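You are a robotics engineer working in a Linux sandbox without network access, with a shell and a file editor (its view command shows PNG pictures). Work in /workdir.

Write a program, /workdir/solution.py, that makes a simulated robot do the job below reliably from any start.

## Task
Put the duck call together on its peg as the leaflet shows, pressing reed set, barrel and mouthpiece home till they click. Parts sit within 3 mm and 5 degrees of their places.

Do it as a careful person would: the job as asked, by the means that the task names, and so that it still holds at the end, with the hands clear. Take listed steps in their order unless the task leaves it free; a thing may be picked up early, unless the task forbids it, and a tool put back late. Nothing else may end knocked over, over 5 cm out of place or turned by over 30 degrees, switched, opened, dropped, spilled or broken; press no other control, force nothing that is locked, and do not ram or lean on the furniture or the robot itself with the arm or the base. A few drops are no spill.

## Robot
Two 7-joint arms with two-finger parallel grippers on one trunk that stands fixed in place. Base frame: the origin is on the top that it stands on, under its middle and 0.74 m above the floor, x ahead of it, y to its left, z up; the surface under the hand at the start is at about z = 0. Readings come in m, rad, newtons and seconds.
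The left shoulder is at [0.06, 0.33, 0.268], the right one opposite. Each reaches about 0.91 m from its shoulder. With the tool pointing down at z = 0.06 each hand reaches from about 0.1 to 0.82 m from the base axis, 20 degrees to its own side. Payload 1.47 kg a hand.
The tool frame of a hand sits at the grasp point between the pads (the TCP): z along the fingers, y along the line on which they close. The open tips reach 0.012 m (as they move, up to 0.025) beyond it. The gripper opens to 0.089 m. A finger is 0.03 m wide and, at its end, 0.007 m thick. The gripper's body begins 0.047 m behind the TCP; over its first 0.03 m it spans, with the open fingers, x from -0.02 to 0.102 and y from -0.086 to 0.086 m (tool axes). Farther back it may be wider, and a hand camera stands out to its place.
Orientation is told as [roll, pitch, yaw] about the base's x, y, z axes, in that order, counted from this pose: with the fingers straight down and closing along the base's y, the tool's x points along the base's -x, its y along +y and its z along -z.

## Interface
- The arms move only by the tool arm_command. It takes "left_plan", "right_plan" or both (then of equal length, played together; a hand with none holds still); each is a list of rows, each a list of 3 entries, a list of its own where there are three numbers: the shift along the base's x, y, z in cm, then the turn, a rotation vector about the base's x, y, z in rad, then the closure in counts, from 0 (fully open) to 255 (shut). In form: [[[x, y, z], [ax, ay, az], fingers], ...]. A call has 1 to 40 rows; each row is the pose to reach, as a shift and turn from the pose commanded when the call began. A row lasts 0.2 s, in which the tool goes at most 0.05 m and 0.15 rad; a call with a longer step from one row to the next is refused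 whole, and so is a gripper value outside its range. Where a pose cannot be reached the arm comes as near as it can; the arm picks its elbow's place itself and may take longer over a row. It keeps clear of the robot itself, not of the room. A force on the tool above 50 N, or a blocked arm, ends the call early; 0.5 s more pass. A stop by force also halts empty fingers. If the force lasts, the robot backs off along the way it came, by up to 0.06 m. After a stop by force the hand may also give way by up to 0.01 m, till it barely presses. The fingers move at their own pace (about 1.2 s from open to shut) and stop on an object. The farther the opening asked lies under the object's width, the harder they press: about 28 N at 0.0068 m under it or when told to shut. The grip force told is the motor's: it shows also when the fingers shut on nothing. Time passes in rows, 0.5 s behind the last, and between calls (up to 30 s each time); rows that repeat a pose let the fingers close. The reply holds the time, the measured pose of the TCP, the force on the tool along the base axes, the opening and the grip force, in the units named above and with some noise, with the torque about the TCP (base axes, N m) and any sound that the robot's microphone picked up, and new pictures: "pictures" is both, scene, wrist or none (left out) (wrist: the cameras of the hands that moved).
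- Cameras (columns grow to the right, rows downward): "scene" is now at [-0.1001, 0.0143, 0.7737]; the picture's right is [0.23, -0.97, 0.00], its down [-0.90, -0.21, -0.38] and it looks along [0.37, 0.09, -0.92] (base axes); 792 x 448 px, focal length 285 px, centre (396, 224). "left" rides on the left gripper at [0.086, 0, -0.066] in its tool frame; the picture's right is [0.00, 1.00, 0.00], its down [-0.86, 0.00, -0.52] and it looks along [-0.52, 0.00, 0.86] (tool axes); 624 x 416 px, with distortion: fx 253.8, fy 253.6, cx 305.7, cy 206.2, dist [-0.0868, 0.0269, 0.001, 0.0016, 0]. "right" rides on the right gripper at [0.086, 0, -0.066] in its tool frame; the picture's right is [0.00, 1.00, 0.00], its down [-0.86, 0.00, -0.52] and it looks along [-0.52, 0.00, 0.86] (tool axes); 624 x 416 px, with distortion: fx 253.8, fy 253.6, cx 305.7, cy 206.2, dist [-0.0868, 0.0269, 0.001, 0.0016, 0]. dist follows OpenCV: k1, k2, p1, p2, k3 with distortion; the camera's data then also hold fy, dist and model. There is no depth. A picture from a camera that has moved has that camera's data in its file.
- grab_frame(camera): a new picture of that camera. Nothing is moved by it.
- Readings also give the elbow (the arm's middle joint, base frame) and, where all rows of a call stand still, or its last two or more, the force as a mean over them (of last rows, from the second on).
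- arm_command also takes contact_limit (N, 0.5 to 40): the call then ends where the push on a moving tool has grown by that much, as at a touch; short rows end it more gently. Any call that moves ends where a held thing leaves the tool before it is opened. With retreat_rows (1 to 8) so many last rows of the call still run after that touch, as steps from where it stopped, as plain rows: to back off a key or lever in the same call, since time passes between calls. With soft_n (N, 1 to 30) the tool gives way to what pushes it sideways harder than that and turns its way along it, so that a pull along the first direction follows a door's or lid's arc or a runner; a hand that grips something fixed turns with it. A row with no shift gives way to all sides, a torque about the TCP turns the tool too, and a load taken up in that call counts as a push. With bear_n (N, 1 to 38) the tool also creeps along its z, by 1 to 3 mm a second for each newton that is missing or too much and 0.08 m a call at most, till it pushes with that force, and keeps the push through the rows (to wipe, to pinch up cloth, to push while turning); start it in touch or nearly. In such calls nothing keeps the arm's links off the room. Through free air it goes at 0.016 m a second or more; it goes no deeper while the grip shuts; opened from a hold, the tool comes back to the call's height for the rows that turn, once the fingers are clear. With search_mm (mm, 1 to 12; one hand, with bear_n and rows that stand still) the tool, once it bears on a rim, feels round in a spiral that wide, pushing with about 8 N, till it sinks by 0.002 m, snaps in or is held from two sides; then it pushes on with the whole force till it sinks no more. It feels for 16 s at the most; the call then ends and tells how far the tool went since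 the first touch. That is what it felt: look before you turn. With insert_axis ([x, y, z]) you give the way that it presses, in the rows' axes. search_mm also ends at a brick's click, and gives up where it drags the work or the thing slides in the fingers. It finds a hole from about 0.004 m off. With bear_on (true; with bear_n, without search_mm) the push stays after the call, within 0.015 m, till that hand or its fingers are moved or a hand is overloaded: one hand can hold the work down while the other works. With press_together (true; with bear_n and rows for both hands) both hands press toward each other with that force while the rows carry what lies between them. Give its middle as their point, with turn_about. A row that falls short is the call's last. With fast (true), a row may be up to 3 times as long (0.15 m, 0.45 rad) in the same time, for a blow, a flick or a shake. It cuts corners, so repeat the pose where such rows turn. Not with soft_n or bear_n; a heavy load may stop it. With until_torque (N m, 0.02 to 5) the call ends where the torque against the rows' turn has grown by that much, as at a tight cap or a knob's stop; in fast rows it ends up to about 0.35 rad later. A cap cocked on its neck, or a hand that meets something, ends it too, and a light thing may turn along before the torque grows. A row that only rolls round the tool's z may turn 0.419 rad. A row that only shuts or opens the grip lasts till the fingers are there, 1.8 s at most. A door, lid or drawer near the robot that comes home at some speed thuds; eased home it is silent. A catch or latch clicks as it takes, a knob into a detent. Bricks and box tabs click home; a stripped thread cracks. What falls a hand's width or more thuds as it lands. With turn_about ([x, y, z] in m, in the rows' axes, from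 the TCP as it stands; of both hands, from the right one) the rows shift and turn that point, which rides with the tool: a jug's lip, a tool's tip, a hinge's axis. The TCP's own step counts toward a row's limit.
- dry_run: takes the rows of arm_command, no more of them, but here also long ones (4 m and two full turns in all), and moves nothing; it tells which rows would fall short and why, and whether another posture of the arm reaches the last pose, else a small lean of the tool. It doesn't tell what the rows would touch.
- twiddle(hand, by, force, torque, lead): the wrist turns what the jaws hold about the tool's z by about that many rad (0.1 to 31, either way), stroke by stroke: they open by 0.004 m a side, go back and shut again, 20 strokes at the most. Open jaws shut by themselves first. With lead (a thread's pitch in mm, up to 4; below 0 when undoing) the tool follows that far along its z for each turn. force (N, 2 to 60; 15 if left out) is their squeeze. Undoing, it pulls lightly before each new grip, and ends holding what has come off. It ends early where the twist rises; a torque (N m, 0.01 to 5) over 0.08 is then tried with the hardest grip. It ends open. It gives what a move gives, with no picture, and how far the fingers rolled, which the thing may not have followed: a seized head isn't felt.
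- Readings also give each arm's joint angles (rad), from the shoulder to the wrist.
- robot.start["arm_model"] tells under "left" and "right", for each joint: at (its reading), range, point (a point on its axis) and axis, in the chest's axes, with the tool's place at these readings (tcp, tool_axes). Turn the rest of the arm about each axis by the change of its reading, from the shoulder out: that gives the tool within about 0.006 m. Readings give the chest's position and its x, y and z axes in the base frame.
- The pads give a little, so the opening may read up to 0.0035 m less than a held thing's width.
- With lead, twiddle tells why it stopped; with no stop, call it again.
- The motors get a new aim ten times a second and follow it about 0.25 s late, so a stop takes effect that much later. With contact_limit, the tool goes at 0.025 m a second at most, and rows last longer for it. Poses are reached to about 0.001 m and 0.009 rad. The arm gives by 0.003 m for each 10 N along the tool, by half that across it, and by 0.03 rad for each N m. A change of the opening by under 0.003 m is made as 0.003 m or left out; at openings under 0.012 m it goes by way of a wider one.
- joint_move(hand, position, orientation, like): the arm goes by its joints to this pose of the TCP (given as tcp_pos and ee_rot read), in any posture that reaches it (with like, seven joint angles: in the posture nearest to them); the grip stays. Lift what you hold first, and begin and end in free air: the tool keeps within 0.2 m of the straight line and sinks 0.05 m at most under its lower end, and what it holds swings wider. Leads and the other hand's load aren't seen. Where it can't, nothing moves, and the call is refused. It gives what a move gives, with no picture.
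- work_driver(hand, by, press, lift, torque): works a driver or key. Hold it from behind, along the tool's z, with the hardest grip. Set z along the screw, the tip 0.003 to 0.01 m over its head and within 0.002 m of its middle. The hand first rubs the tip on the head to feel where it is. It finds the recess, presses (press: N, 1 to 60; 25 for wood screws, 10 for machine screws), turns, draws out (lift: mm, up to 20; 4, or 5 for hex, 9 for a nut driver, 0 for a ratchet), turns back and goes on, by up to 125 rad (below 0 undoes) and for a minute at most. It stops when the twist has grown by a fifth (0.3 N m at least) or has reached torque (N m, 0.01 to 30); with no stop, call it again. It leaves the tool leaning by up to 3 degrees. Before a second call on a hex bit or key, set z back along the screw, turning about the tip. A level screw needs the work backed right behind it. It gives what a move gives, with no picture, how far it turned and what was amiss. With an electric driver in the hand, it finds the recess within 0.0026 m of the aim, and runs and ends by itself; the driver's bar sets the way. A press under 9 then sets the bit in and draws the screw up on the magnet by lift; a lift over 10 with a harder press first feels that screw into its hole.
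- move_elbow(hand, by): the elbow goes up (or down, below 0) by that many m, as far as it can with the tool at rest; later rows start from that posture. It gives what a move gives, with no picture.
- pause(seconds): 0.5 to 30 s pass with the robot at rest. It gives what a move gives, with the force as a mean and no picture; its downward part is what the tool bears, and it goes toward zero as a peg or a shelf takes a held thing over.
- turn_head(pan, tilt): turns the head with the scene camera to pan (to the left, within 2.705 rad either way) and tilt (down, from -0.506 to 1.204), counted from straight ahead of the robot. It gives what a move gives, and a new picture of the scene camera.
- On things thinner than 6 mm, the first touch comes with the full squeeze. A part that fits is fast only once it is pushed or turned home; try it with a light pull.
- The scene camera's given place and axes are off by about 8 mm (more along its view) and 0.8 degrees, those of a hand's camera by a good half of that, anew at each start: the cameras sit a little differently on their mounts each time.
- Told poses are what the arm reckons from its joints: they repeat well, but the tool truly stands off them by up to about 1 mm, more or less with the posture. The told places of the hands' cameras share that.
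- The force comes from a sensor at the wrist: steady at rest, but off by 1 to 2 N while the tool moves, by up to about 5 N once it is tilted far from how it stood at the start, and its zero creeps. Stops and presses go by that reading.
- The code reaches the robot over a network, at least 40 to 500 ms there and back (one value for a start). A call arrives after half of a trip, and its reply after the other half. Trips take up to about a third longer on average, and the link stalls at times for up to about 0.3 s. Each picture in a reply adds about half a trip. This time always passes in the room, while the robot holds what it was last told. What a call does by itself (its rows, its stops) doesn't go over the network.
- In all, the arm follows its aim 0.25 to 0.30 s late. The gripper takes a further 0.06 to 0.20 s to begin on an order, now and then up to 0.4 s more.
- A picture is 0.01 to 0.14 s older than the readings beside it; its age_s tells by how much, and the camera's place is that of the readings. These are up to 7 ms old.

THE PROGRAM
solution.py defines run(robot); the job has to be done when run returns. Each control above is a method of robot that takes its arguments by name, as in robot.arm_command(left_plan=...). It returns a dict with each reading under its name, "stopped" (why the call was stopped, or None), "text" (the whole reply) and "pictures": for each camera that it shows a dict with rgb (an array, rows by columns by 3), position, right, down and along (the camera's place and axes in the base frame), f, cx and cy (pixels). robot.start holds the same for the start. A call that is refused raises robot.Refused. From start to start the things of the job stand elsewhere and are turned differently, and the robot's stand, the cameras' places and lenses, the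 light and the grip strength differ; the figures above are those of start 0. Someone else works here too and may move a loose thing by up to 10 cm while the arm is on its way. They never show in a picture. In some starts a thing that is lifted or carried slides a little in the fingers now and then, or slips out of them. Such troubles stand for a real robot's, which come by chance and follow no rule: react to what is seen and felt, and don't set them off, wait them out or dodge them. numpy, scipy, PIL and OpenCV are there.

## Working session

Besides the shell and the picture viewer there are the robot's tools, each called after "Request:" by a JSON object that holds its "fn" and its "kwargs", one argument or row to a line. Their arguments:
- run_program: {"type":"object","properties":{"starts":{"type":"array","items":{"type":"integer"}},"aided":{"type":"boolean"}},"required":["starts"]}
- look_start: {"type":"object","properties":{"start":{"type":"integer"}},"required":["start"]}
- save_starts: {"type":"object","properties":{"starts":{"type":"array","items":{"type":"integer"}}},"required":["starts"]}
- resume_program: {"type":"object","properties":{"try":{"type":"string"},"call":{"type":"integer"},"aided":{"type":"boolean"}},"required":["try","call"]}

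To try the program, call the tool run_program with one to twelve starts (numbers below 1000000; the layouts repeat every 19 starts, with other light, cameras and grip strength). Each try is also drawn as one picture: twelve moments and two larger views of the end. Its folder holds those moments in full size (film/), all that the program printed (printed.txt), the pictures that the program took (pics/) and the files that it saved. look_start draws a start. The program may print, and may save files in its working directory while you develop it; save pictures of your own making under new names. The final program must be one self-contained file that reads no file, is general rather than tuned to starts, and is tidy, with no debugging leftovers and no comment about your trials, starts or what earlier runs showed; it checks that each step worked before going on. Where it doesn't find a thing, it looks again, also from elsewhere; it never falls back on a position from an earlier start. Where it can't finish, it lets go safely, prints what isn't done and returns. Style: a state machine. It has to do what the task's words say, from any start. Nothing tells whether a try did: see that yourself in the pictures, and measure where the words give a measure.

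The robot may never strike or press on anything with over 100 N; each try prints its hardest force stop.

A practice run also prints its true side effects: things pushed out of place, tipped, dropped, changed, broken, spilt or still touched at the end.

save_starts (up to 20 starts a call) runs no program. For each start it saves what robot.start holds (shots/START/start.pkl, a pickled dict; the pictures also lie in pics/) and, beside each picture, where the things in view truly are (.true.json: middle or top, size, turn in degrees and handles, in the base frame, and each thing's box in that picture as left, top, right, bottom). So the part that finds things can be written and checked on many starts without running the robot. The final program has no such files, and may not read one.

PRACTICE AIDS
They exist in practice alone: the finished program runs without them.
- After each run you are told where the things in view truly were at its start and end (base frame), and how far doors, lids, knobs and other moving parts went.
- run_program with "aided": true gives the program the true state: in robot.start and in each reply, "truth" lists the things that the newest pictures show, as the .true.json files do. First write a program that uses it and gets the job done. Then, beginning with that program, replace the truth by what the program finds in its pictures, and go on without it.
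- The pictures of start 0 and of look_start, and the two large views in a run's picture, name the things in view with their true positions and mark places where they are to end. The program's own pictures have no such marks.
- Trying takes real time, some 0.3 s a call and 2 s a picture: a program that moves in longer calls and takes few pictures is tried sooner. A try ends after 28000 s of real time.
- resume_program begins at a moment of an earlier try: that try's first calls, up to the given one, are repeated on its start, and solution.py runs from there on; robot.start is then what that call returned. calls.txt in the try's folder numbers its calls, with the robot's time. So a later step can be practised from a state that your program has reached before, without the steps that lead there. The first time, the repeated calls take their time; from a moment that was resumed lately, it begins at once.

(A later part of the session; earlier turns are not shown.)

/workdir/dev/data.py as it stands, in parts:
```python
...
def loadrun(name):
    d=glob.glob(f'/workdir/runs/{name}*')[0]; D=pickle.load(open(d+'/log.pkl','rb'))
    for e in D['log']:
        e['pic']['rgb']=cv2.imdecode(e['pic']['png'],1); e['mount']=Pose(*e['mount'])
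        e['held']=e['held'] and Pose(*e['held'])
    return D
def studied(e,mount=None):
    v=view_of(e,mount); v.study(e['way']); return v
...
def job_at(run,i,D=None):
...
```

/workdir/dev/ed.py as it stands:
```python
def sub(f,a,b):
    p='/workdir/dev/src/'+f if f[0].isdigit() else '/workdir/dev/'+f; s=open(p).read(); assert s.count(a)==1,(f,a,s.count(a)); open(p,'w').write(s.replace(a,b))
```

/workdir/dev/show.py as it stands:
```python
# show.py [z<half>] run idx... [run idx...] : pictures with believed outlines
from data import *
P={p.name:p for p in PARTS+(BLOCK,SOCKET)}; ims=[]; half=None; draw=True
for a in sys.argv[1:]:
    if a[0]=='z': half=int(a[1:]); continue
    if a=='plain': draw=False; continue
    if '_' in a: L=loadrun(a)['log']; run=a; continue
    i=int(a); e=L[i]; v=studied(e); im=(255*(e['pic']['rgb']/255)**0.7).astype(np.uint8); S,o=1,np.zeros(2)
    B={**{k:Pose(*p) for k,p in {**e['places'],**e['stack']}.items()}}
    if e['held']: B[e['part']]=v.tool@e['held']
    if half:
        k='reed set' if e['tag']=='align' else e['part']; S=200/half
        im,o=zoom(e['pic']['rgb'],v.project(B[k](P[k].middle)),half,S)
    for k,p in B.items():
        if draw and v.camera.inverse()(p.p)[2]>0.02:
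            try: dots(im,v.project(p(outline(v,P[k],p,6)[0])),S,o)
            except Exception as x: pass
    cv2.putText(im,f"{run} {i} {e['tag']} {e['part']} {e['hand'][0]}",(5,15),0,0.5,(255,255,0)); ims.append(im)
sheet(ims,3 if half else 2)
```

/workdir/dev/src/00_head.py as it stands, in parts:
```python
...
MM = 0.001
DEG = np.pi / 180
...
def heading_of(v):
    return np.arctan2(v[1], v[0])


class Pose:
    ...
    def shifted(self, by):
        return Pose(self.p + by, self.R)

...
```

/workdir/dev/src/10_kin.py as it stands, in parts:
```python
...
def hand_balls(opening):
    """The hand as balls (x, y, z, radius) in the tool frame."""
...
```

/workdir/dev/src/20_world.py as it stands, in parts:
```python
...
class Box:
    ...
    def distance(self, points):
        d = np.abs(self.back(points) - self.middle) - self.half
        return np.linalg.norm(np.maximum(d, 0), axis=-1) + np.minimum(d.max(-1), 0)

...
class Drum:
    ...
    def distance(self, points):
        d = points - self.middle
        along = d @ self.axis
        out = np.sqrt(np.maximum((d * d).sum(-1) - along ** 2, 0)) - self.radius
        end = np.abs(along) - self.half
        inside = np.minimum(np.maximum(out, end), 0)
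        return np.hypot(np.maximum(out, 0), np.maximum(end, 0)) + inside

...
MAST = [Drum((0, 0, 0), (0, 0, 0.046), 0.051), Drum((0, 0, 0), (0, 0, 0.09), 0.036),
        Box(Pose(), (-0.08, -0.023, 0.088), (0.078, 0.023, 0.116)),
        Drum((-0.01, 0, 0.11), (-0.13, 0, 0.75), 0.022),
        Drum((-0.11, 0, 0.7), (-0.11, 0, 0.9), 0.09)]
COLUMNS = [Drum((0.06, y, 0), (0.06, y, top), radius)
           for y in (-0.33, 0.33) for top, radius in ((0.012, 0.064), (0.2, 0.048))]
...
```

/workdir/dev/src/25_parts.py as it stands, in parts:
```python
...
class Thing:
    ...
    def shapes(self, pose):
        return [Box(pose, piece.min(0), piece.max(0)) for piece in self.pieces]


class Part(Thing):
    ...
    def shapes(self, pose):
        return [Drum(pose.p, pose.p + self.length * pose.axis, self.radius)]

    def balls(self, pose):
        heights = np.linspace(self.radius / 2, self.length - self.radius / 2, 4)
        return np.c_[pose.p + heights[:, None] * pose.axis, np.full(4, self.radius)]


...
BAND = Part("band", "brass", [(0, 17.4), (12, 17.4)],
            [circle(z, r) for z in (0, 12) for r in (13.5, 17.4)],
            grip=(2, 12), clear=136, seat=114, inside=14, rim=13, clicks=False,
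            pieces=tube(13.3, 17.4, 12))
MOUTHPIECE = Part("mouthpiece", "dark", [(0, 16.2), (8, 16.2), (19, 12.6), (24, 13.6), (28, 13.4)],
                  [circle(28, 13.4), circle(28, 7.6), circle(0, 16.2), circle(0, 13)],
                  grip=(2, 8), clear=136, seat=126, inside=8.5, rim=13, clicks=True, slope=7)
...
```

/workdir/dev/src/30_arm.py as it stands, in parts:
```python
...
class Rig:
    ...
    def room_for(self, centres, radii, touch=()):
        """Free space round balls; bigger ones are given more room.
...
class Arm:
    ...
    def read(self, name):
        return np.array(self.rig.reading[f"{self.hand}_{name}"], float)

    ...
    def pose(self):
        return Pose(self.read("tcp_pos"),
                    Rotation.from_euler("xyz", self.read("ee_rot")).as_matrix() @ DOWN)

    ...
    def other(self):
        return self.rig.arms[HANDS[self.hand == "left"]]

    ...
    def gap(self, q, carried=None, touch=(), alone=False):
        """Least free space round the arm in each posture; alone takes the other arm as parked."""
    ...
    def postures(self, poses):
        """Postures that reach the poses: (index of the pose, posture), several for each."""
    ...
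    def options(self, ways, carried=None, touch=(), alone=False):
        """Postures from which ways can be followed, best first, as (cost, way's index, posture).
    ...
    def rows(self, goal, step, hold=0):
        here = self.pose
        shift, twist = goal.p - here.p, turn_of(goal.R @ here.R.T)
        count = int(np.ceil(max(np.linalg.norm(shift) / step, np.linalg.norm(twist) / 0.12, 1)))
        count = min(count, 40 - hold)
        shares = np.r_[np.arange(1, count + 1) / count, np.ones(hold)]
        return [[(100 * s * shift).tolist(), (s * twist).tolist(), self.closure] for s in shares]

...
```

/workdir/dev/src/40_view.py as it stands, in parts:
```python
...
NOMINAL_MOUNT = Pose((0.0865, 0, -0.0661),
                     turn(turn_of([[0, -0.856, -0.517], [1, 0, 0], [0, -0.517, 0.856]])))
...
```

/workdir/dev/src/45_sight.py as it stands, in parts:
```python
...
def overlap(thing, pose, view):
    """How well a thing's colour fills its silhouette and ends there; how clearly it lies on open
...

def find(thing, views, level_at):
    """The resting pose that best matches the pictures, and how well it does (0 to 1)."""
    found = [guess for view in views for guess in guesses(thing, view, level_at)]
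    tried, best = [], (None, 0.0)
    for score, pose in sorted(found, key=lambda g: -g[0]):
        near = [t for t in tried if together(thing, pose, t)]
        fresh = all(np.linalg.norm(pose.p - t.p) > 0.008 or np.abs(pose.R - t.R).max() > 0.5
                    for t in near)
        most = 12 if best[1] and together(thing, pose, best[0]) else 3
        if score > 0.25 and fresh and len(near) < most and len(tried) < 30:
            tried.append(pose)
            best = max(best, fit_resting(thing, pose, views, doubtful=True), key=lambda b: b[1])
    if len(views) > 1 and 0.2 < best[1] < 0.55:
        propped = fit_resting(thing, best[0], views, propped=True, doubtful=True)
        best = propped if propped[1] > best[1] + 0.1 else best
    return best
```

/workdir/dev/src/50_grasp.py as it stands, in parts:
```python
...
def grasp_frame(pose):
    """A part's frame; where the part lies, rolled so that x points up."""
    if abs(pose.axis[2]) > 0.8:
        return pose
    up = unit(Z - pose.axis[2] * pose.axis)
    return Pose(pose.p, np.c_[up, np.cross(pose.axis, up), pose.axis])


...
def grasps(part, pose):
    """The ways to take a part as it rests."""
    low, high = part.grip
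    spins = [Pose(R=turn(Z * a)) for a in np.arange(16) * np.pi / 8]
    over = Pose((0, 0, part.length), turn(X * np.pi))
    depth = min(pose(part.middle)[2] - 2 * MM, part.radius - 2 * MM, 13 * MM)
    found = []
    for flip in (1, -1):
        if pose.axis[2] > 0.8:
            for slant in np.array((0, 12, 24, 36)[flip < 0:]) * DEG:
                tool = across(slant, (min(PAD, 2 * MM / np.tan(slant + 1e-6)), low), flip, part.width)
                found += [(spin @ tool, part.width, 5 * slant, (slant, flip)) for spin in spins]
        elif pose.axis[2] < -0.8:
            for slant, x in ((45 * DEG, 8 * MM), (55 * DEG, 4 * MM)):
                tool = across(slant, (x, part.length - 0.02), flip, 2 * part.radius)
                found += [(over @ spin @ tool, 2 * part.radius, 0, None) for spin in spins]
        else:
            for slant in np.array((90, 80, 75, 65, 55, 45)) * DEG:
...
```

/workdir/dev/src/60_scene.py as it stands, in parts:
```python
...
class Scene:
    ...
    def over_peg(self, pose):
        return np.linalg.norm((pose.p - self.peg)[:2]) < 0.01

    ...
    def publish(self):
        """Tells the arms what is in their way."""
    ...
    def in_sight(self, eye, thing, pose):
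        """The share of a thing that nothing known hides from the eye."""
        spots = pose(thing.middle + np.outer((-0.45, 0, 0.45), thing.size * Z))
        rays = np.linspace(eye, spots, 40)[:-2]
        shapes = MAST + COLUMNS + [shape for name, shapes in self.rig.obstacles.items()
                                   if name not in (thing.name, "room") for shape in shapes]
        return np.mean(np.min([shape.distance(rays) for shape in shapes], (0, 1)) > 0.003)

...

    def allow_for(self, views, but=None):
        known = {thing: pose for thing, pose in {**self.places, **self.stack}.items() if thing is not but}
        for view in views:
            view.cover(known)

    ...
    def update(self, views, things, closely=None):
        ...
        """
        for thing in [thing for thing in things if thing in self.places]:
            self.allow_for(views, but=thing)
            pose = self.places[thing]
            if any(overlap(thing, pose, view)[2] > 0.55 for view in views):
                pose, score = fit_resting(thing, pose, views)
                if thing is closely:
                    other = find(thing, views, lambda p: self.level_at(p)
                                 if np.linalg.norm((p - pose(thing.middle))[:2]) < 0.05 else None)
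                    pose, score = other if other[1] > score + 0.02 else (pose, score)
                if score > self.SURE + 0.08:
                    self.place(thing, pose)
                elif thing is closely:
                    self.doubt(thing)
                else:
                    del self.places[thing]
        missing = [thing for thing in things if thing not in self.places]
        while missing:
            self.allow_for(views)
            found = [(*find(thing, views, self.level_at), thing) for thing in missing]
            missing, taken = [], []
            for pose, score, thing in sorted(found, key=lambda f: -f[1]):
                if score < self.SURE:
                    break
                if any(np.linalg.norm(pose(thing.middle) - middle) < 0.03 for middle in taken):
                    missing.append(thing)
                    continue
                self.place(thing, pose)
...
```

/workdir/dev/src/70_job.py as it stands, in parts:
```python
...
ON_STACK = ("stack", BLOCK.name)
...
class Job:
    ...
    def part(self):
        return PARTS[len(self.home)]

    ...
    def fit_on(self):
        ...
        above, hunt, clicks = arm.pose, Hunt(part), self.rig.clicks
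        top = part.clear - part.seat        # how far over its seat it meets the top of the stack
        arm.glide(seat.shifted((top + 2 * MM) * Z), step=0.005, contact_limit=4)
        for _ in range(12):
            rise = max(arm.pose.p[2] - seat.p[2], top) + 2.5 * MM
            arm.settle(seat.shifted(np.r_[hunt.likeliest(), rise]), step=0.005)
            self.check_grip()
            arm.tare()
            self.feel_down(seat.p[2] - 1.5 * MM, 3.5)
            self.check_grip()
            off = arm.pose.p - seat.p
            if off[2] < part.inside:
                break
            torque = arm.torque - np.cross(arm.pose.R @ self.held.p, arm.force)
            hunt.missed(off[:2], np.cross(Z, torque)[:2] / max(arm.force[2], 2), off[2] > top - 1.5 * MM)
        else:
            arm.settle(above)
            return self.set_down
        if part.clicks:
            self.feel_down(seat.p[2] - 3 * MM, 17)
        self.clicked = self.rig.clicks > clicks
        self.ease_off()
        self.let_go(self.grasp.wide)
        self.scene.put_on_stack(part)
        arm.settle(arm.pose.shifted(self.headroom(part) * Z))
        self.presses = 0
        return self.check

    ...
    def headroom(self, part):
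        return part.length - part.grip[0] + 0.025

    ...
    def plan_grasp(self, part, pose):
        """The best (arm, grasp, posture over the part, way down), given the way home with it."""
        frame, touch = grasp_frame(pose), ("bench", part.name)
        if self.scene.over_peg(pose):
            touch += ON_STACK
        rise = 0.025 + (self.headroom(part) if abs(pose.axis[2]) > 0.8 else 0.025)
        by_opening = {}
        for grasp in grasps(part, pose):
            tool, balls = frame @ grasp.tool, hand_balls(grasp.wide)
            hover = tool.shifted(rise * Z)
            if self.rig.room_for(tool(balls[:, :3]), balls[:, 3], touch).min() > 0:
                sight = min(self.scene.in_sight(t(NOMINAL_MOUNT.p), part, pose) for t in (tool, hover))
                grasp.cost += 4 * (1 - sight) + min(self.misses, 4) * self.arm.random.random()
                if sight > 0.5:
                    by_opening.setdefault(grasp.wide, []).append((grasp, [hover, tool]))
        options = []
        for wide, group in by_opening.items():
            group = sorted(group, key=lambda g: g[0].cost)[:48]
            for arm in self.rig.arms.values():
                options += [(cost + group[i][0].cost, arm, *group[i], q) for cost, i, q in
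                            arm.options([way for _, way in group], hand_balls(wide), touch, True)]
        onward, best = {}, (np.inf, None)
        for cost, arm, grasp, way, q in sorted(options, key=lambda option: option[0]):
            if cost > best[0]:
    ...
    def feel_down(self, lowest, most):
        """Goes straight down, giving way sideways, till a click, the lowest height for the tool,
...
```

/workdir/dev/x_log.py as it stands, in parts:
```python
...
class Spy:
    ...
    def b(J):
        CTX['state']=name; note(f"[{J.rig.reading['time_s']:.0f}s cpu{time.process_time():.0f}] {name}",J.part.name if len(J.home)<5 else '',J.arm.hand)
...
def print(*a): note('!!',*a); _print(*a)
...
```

```bash
cd /workdir/dev && awk '/carry mouthpiece/{c++} c==1' ../runs/027_start21/full.txt | sed -E 's/ +/ /g; s/nudge \[[^]]*\]//' | head -48 | cut -c1-100; awk '/seek mouthpiece/{c++} c>=1' ../runs/027_start25/full.txt | grep -v nudge | sed -E 's/ +/ /g' | head -30 | cut -c1-140; python3 show.py 027_start25 40 41 42 43
```

```text
[577s cpu55] carry mouthpiece left
 pic 34 held err d[ 0.6 1. -1.2] 0deg w 33.3
[589s cpu55] fit_on mouthpiece left
  at [-0.2 -0.4 14.3] F [0.1 0.1 0.3] T [-20. 30. 0.]
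  at [-0. -0.3 8.9] F [-0.4 -0.1 0. ] T [ 30. -40. 0.]
  at [ 0.1 -0.4 8.9] F [-0.4 0.4 2.4] T [ 60. -40. 0.]
  at [ 0.1 -0.4 8.8] F [-0.6 0.4 2.3] T [ 70. -60. 0.]
  at [-0.2 -0.6 8.6] F [0.3 0.6 3.5] T [ 70. -80. 0.]
  at [-0.2 -0.6 8.6] F [0.2 0.5 3.6] T [ 70. -90. 0.]
  at [-0.3 -0.6 8.6] F [0.4 0.6 3.4] T [ 60. -60. 0.]
  at [ 0.1 -0.7 7.6] F [-0.5 -0.4 3.7] T [ 80. -50. 0.]
  at [ 0.1 -0.6 7.5] F [-0.5 -0.3 3.6] T [ 60. -60. 10.]
  at [-0.3 -1.2 7.5] F [-0.1 -0.2 3.6] T [ 90. -100. 0.]
  at [-0.3 -1.2 7.5] F [-0.1 -0.1 3.6] T [ 80. -80. -10.]
  at [-0.2 -0.5 6.4] F [-0.1 -0.4 3.4] T [ 60. -60. 0.]
  at [-0.1 -0.9 5.2] F [0.7 0. 3.6] T [-10. -20. -10.]
  at [-0.1 -0.8 5.2] F [0.6 0. 3.7] T [-10. -30. -20.]
  at [-0.1 -0.9 5.1] F [0.8 0. 5. ] T [ 0. -30. 0.]
  at [-0. -0.9 5.1] F [0.1 1. 7.1] T [ 30. -30. 0.]
  at [ 0.1 -1.1 5.1] F [-0.4 1.5 9.1] T [80. 0. 0.]
  at [ 0.3 -1.6 5.3] F [-0.5 2. 10.8] T [ 40. 50. -20.]
  at [ 0.4 -1.5 5.2] F [-1.2 2. 12.1] T [ 30. 40. -20.]
  at [ 0.3 -1.4 5.1] F [-1.2 1.9 12.2] T [ 50. 50. -30.]
  at [ 0.4 -1.6 5. ] F [-1.5 2.2 13.9] T [ 80. 100. -40.]
  at [-0. -1.1 4.8] F [-0.6 1.7 15. ] T [100. 100. -60.]
  at [ 0.1 -1.2 4.8] F [-0.6 1.8 15. ] T [ 90. 110. -50.]
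  at [-0. -1.2 4.6] F [-0.4 1.5 16.5] T [100. 140. -70.]
  at [-0.5 -1.4 3.9] F [-1.2 1.9 17.5] T [ 100. 120. -110.]
  at [-0.5 -1.5 3.7] F [-1. 1.6 16.9] T [ 90. 130. -100.]
  at [-0.5 -1.5 3.6] F [-1.1 1.3 16.5] T [ 90. 110. -100.]
  at [-0.3 -1.2 3.2] F [-0.9 0.5 17.1] T [ 80. 120. -110.]
  at [-0.3 -1.3 3.1] F [-0.9 0.3 17. ] T [ 100. 120. -100.]
  at [-0.3 -1.3 3. ] F [-0.9 0.4 16.8] T [ 60. 120. -100.]
  at [-0.3 -1.3 2.8] F [-1. 0.7 17.5] T [ 70. 110. -90.]
  at [-0.3 -1.4 2.8] F [-1. 0.5 17.4] T [ 80. 120. -90.]
  at [-0.3 -1.4 2.8] F [-0.9 0.5 17.4] T [ 70. 130. -90.]
  at [-0.4 -1.2 2.8] F [ 0.3 -1.8 11.8] T [ 20. 50. -40.]
  at [-0.9 -0.5 2.9] F [ 0. -1.8 8.8] T [-20. -10. -10.]
  at [-1.5 0.3 2.8] F [ 0.6 -1.2 7.7] T [ 0. -50. -10.]
  at [-1.7 0.9 3.4] F [ 0.3 -0.8 4.9] T [-10. -10. 0.]
  at [-1.6 0.9 3.4] F [ 0.1 -0.9 5. ] T [ 0. -40. 0.]
 heard thud
[650s cpu55] check mouthpiece left
 pic 35
 on stack [-0.1 -0.1 1.4] tilt 0.5 yaw -1.0 0.02 d[142. 51.7 126.4] 98deg [([0.107, -0.092, 0.015], 
 pic 36
 on stack [ 1.1 -1.2 12.2] tilt 1.1 yaw -4.1 0.01 d[143.3 50.3 137.2] 97deg [([0.107, -0.092, 0.015]
 pic 37
[633s cpu50] seek mouthpiece left
[633s cpu50] approach mouthpiece left
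[633s cpu50] inspect mouthpiece left
 pic 35
 pic 36
 pic 37
 pic 38
 update mout [118. 18. 14.] z1.0 d[ 0.1 1.3 -0. ] 0deg
!! inspect: no way to take the mouthpiece was found
[655s cpu52] recover mouthpiece left
[659s cpu52] seek mouthpiece left
 pic 39
 update mout [207. 28. 32.] z1.0 d[89. 10.9 18. ] 0deg
[662s cpu52] approach mouthpiece left
 pic 40
 update 
 grasp (36, -1) wide 54 cost 3.1
[677s cpu53] pick mouthpiece right
 pic 41
 pic 42
 update 
[689s cpu53] seek mouthpiece right
[689s cpu53] approach mouthpiece right
 pic 43
 update 
 grasp (36, -1) wide 54 cost 4.1
[692s cpu54] pick mouthpiece right
 pic 44
 pic 45
 update 
```

View /workdir/view/a.png

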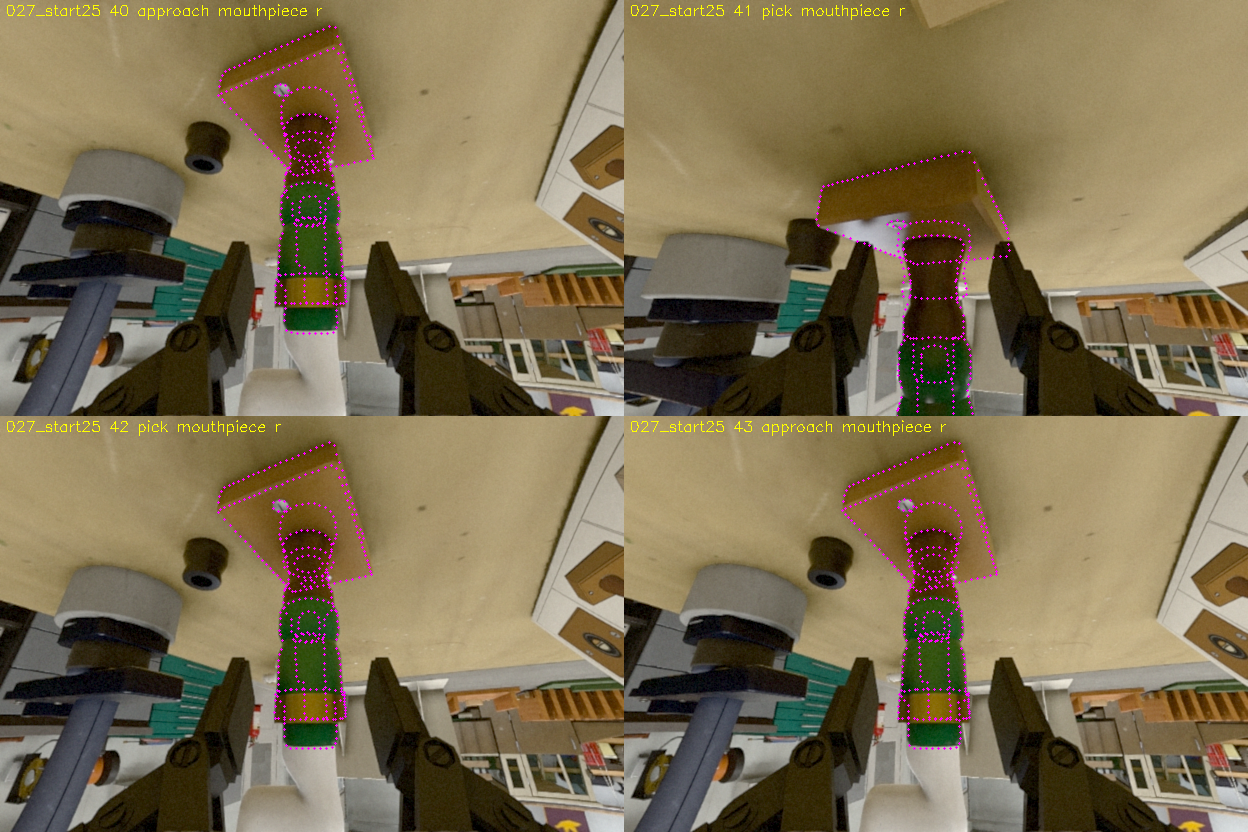

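```bash
cd /workdir/dev && cat > prof2.py <<'E'
import sys,glob,re
for pre in sys.argv[1:]:
  for d in sorted(glob.glob(f'/workdir/runs/{pre}*')):
    try: T=open(d+'/full.txt').read()
    except OSError: continue
    for m in re.finditer(r'held err d\[([^\]]*)\][^\n]*\n\[(\d+)s cpu\d+\] fit_on mouthpiece[^\n]*\n(.*?)\[(\d+)s cpu\d+\] (\w+)',T,re.S):
        R=[[float(x) for x in (a+' '+f).split()] for a,f in re.findall(r'at \[(.*?)\] F \[(.*?)\]',m[3])]
        dz=float(m[1].split()[2]); f0=R[0][5] if int(pre[:3])<26 else 0
        first=lambda F:next((f'{r[2]:4.1f}' for r in R[1:] if r[5]-f0>F),'  - ')
        print(d.split('/')[-1].ljust(12),f'dz{dz:+.1f}',' '.join(first(F) for F in (1.8,3.3,5,8,11)),'|',f'{min(r[2] for r in R):.1f}','snap' if 'snap' in m[3] else '')
E
python3 prof2.py 022 024 025 026 027
```

```text
022_start3   dz+0.1  7.3  6.6  6.2  5.2  3.9 | -0.5 snap
024_start0   dz+0.3  7.3  6.8  6.3  5.8  4.1 | 0.1 snap
024_start4   dz+0.9  7.7  7.0  6.4  6.1  4.6 | 0.5 snap
024_start5   dz+0.4  7.4  6.8  6.4  6.1  4.5 | 0.2 snap
024_start6   dz-0.6  7.6  6.9  6.7  5.9  4.2 | 0.6 snap
024_start7   dz+0.3  8.5  7.7  7.3  6.4  4.1 | -0.1 snap
024_start8   dz+0.7  8.4  7.6  7.2  6.6  4.3 | 0.2 snap
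025_start10  dz+0.3  7.6  6.7  6.4  5.9  4.2 | 0.1 snap
025_start11  dz+0.6  7.8  7.2  6.5  6.2  4.4 | 0.3 snap
025_start12  dz-0.3  7.9  7.3  7.0  5.3  4.7 | 0.3 snap
025_start13  dz+0.2  7.9  7.1  6.6  6.1  4.6 | 0.2 snap
025_start14  dz+0.5  8.1  7.0  6.6  6.2  4.0 | 0.3 snap
025_start9   dz-0.2  8.2  7.7  7.3  6.6  4.4 | -0.1 snap
026_start15  dz-0.5  7.7  7.0  6.6  5.7  4.2 | -0.1 snap
026_start16  dz+0.4 10.4 10.2  6.8  5.9  4.5 | -0.0 snap
026_start17  dz+0.1  7.6  7.0  6.5  5.9  4.2 | 0.1 snap
026_start18  dz-0.2  7.8  7.3  6.9  6.2  4.2 | 0.2 snap
026_start2   dz-0.0  7.7  7.1  6.7  5.7  4.1 | -0.0 snap
026_start3   dz-0.2  7.7  6.7  6.5  5.9  4.2 | 0.4 snap
027_start19  dz-0.0  7.6  6.8  6.1  5.6  4.4 | 0.3 snap
027_start20  dz-0.1  7.3  6.6  6.1  5.8  4.3 | 0.3 snap
027_start21  dz-1.2  8.9  8.6  5.1  5.1  5.2 | 2.8 
027_start21  dz+0.0  7.0  6.1  5.9  4.5  3.6 | -0.0 snap
027_start24  dz-0.3  7.2  6.6  6.3  5.8  4.2 | 0.2 snap
027_start25  dz-0.2  7.5  6.7  6.5  5.9  4.4 | 0.4 snap
027_start28  dz-0.7  6.6  6.0  5.5  4.8  3.5 | -0.6 snap
027_start35  dz+0.0  7.4  7.0  6.6  6.0  4.3 | 0.1 snap
027_start37  dz-0.5  6.8  6.0  5.6  5.1  3.4 | -0.4 snap
```

```bash
cd /workdir/dev && python3 - <<'E'
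from ed import sub
sub('50_grasp.py','(0, 12, 24, 36)[flip < 0:]','(0, 12, 24, 36, 48, 60)[flip < 0:]')
sub('70_job.py','''            self.feel_down(seat.p[2] - 1.5 * MM, 3.5)
''','''            self.feel_down(seat.p[2] - 1.5 * MM, 1.8 if part in (BAND, MOUTHPIECE) else 3.5)    # these tip easily
''')
sub('70_job.py','''        if part.clicks:
            self.feel_down(seat.p[2] - 3 * MM, 17)
''','''        self.feel_down(seat.p[2] - 3 * MM, 17 if part.clicks else 3.5)
''')
sub('25_parts.py',"seat=114, inside=14","seat=114, inside=17")
# a find must have room to be where it is
sub('45_sight.py','''def find(thing, views, level_at):
    """The resting pose that best matches the pictures, and how well it does (0 to 1)."""
''','''def find(thing, views, level_at, vacant):
    """The resting pose on a vacant spot that best matches the pictures, and how well (0 to 1)."""
''')
sub('45_sight.py','''        if score > 0.25 and fresh and len(near) < most and len(tried) < 30:''','''        if score > 0.25 and fresh and len(near) < most and len(tried) < 30 and vacant(thing, pose):''')
sub('60_scene.py','''    def allow_for(''','''    def vacant(self, thing, pose):
        """Whether a thing could be there without lying in another one."""
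        others = {**self.places, **self.stack}
        middle, least = pose(thing.middle), 0.3 * thing.size.min()
        return all(shape.distance(middle) > least for other, place in others.items() if other is not thing
                   for shape in other.shapes(place))

    def allow_for(''')
sub('60_scene.py',"< 0.05 else None)","< 0.05 else None, self.vacant)")
sub('60_scene.py',"find(thing, views, self.level_at)","find(thing, views, self.level_at, self.vacant)")
E
cat > t30.py <<'E'
from data import *
import time
D=loadrun('027_start25'); J=job_at('027_start25',38,D); sc=J.scene; P=sc.places[MOUTHPIECE]; print(P.p)
for d in ((0,0),(-0.01,0),(0.01,0),(0,-0.015),(-0.02,-0.01),(0.03,-0.01)):
    Q=P.shifted((*d,0)); sc.places[MOUTHPIECE]=Q; sc.publish(); t=time.time(); pl=J.plan_grasp(MOUTHPIECE,Q); print(d,pl and (pl[0].hand,np.round(pl[1].kind,2),pl[1].wide,round(pl[1].cost,1)),round(time.time()-t,1))
del sc.places[MOUTHPIECE]; sc.doubted=[P(MOUTHPIECE.middle)]; v=studied(D['log'][39]); sc.allow_for([v]); r=find(MOUTHPIECE,[v],sc.level_at,sc.vacant); print(r[0] and r[0].p,r[1])
r=find(MOUTHPIECE,[v],sc.level_at,lambda *a:True); print(r[0] and r[0].p,r[1],overlap(MOUTHPIECE,r[0],v))
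E
python3 t30.py
```

```text
[ 0.119  0.017 -0.   ]
(0, 0) ('right', array([1.05, 1.  ]), np.float64(0.0404), np.float64(6.2)) 0.7
(-0.01, 0) None 0.5
(0.01, 0) None 0.4
(0, -0.015) None 0.5
(-0.02, -0.01) None 0.4
(0.03, -0.01) None 0.1
[ 0.203 -0.015  0.035] 0.3712590351746995
[0.207 0.028 0.018] 0.45111123207937825 (0.6526848176563282, 1.0, 0.5128205128205128)
```

```bash
cd /workdir/dev && cat > t30.py <<'E'
from data import *
D=loadrun('027_start25'); J=job_at('027_start25',38,D); sc=J.scene; P=sc.places[MOUTHPIECE]; part=MOUTHPIECE
for d in ((0,0),(0.01,0),(-0.01,0)):
  Q=P.shifted((*d,0)); sc.places[MOUTHPIECE]=Q; sc.publish(); rows=[]; touch=('bench',part.name)
  for g in grasps(part,Q):
    tool=grasp_frame(Q)@g.tool; b=hand_balls(g.wide); c=tool(b[:,:3]); room=J.rig.room_for(c,b[:,3],touch)
    k=room.argmin(); ds={n:min(s.distance(c[k]) for s in sh) for n,sh in {**J.rig.obstacles,'mast':MAST,'col':COLUMNS}.items() if n!=part.name}; ds['bench']=c[k,2] if b[k,3]>0.0195 else 1
    rows.append((room.min(),round(g.kind[0]/DEG),g.kind[1],round(heading_of(tool.R[:,0])/DEG),round(g.wide*1e3),np.round(b[k]*1e3).astype(int).tolist(),min(ds,key=ds.get),g,tool))
  rows.sort(key=lambda r:-r[0]); print(d)
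  for r in rows[:7]:
    g,tool=r[-2:]; hover=tool.shifted((0.025+J.headroom(part))*Z); sight=min(sc.in_sight(t(NOMINAL_MOUNT.p),part,Q) for t in(tool,hover))
    print(f'  {r[0]*1e3:.1f}',r[1:-2],'sight',round(sight,2),'hover',round(J.rig.room_for(hover(hand_balls(g.wide)[:,:3]),hand_balls(g.wide)[:,3]).min()*1e3,1),[len(a.options([[hover,tool]],hand_balls(g.wide),touch,True)) for a in J.rig.arms.values()])
E
python3 t30.py
```

```text
(0, 0)
  12.5 (48, 1, -84, 40, [0, -27, 1, 8], 'peg block') sight 1.0 hover 5.4 [0, 0]
  8.3 (36, 1, -84, 54, [0, -34, -1, 8], 'peg block') sight 1.0 hover -1.6 [0, 0]
  8.3 (36, -1, 96, 54, [0, 34, -1, 8], 'peg block') sight 1.0 hover -1.6 [0, 0]
  8.1 (36, 1, -84, 40, [0, 52, -58, 21], 'mast') sight 1.0 hover 5.4 [0, 0]
  8.1 (36, -1, 96, 40, [0, -52, -58, 21], 'mast') sight 1.0 hover 5.4 [0, 0]
  7.8 (48, 1, -84, 54, [0, -34, -1, 8], 'peg block') sight 1.0 hover -1.6 [0, 0]
  6.5 (60, 1, -84, 54, [0, -47, -38, 19], 'peg block') sight 1.0 hover 0.2 [0, 0]
(0.01, 0)
  5.1 (36, 1, -84, 40, [0, -27, 1, 8], 'peg block') sight 1.0 hover 7.8 [0, 0]
  5.1 (36, -1, 96, 40, [0, 27, 1, 8], 'peg block') sight 1.0 hover 7.8 [0, 0]
  4.6 (48, 1, -84, 40, [0, -27, 1, 8], 'peg block') sight 1.0 hover 11.5 [0, 0]
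  4.0 (48, 1, -62, 40, [0, 52, -58, 21], 'mast') sight 1.0 hover -3.6 [0, 0]
  3.4 (60, 1, -84, 40, [0, -27, 1, 8], 'peg block') sight 1.0 hover 15.4 [0, 0]
  2.5 (60, 1, -62, 40, [0, 52, -58, 21], 'mast') sight 1.0 hover -3.0 [0, 0]
  1.4 (60, 1, 96, 40, [0, 27, 1, 8], 'peg block') sight 1.0 hover 1.0 [0, 0]
(-0.01, 0)
  11.2 (60, 1, -84, 40, [0, -40, -36, 19], 'peg block') sight 1.0 hover -2.3 [0, 0]
  9.3 (60, 1, -84, 54, [0, -47, -38, 19], 'peg block') sight 1.0 hover -4.3 [0, 0]
  8.5 (48, 1, -84, 40, [83, 10, -68, 21], 'mast') sight 1.0 hover -4.6 [0, 0]
  8.5 (48, 1, -84, 54, [0, 47, -38, 19], 'mast') sight 1.0 hover -7.2 [0, 0]
  8.1 (36, 1, -84, 40, [0, 52, -58, 21], 'mast') sight 1.0 hover -4.5 [0, 0]
  8.1 (36, -1, 96, 40, [0, -52, -58, 21], 'mast') sight 1.0 hover -4.5 [0, 0]
  6.7 (48, 1, -107, 40, [0, -52, -58, 21], 'stack') sight 1.0 hover 0.5 [0, 0]
```

```bash
cd /workdir/dev && python3 - <<'E'
from ed import sub
sub('70_job.py','''            hover = tool.shifted(rise * Z)
            if self.rig.room_for(tool(balls[:, :3]), balls[:, 3], touch).min() > 0:
                sight = min(self.scene.in_sight(t(NOMINAL_MOUNT.p), part, pose) for t in (tool, hover))
                grasp.cost += 4 * (1 - sight) + min(self.misses, 4) * self.arm.random.random()
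                if sight > 0.5:
                    by_opening.setdefault(grasp.wide, []).append((grasp, [hover, tool]))
''','''            hovers = [tool.shifted(rise * Z), tool.shifted(-0.07 * tool.axis)][:1 if stacked else 2]
            for hover in hovers:
                way = np.linspace(hover(balls[:, :3]), tool(balls[:, :3]), 4)
                if self.rig.room_for(way, balls[:, 3], touch).min() > 0:
                    sight = min(self.scene.in_sight(t(NOMINAL_MOUNT.p), part, pose) for t in (tool, hover))
                    grasp.cost += 4 * (1 - sight) + min(self.misses, 4) * self.arm.random.random()
                    if sight > 0.5:
                        by_opening.setdefault(grasp.wide, []).append((grasp, [hover, tool]))
                    break
''')
sub('70_job.py','''        frame, touch = grasp_frame(pose), ("bench", part.name)
        if self.scene.over_peg(pose):
            touch += ON_STACK
''','''        frame, stacked = grasp_frame(pose), self.scene.over_peg(pose)
        touch = ("bench", part.name) + (ON_STACK if stacked else ())
''')
E
cat > t30.py <<'E'
from data import *
D=loadrun('027_start25'); J=job_at('027_start25',38,D); sc=J.scene; P=sc.places[MOUTHPIECE]; part=MOUTHPIECE
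for d in ((0,0),(-0.01,0),(0.01,0),(0,-0.015),(-0.02,-0.01),(0.02,-0.01)):
  Q=P.shifted((*d,0)); sc.places[MOUTHPIECE]=Q; sc.publish(); touch=('bench',part.name); pl=J.plan_grasp(MOUTHPIECE,Q); print(d,pl and (pl[0].hand,np.round(pl[1].kind,2),pl[1].wide,round(pl[1].cost,1)))
  if pl: continue
  rows=[]
  for g in grasps(part,Q):
    tool=grasp_frame(Q)@g.tool; b=hand_balls(g.wide); hover=tool.shifted(-0.07*tool.axis)
    rows.append((J.rig.room_for(np.linspace(hover(b[:,:3]),tool(b[:,:3]),4),b[:,3],touch).min(),g,tool,hover,b))
  for r,g,tool,hover,b in sorted(rows,key=lambda r:-r[0])[:3]:
    print(f'  {r*1e3:.1f}',round(g.kind[0]/DEG),g.kind[1],round(heading_of(tool.R[:,0])/DEG),round(g.wide*1e3))
    for a in J.rig.arms.values():
        _,q=a.postures([tool])
        if not len(q): print('     no ik'); continue
        gp=a.gap(q,b,touch,True); k=gp.argmax(); c,rr=a.model.balls(q[k:k+1],b); ro=J.rig.room_for(c[0,4:],rr[4:],touch); print('     ',a.hand,len(q),round(gp[k]*1e3,1),round(ro.min()*1e3,1),ro.argmin()+4,c[0,ro.argmin()+4],np.round(q[k],1))
E
python3 t30.py
```

```text
(0, 0) ('right', array([1.05, 1.  ]), np.float64(0.0404), np.float64(6.2))
(-0.01, 0) ('right', array([0.84, 1.  ]), np.float64(0.0544), np.float64(4.2))
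(0.01, 0) None
  5.1 36 1 -84 40
     no ik
      right 6 5.1 5.1 34 [0.156 0.024 0.03 ] [ 0.7  0.6  0.8  2.  -0.5  1.4 -2.9]
  5.1 36 -1 96 40
     no ik
      right 15 5.1 5.1 53 [0.156 0.024 0.03 ] [ 0.8  0.6  0.7  2.  -0.5  1.3  0.2]
  4.6 48 1 -84 40
      left 4 -12.8 -12.8 13 [0.124 0.26  0.14 ] [ 1.8  0.8 -0.5  3.1 -0.3 -1.6  0.3]
      right 6 -0.1 4.6 34 [0.156 0.029 0.029] [ 2.   0.7 -0.5  1.8  0.1  1.5  2.8]
(0, -0.015) ('left', array([ 0.63, -1.  ]), np.float64(0.0544), np.float64(3.1))
(-0.02, -0.01) ('right', array([ 0.63, -1.  ]), np.float64(0.0404), np.float64(4.1))
(0.02, -0.01) None
  -2.0 60 1 -62 40
      left 7 -33.2 -33.2 8 [-0.121  0.142  0.248] [-0.6 -1.2  2.6  3.1  0.6 -1.3  1.1]
      right 8 -2.6 -2.0 26 [0.162 0.015 0.017] [ 1.5  0.7  0.1  1.8 -0.4  1.6  3. ]
  -3.2 48 1 -62 40
      left 10 -8.8 -6.2 13 [0.088 0.232 0.162] [-0.6 -0.9  2.4  3.1  0.2 -1.1  1. ]
      right 9 -7.2 -3.2 26 [0.163 0.013 0.016] [ 2.   0.6 -0.4  2.  -0.2  1.3  2.7]
  -3.3 60 1 73 40
      left 9 -7.3 -7.3 14 [ 0.069 -0.23   0.161] [ 0.9  1.   0.8  1.7 -0.7  1.9 -3. ]
      right 2 -82.0 -82.0 5 [-0.193 -0.18   0.22 ] [-0.4 -1.6  2.4  3.   0.3 -1.6  1.5]
```

```bash
cd /workdir && wc -l dev/src/* && cat dev/build.sh
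```

```text
   81 dev/src/00_head.py
  107 dev/src/10_kin.py
   46 dev/src/20_world.py
  107 dev/src/25_parts.py
  300 dev/src/30_arm.py
  225 dev/src/40_view.py
  132 dev/src/45_sight.py
   79 dev/src/47_mount.py
   75 dev/src/50_grasp.py
  170 dev/src/60_scene.py
   21 dev/src/65_hunt.py
  494 dev/src/70_job.py
 1837 total
#!/bin/bash
# build.sh [extra test file]: concatenates the sources (and a test driver) into solution.py
cd /workdir; cat dev/src/*.py $@ > solution.py; python3 -m py_compile solution.py
```

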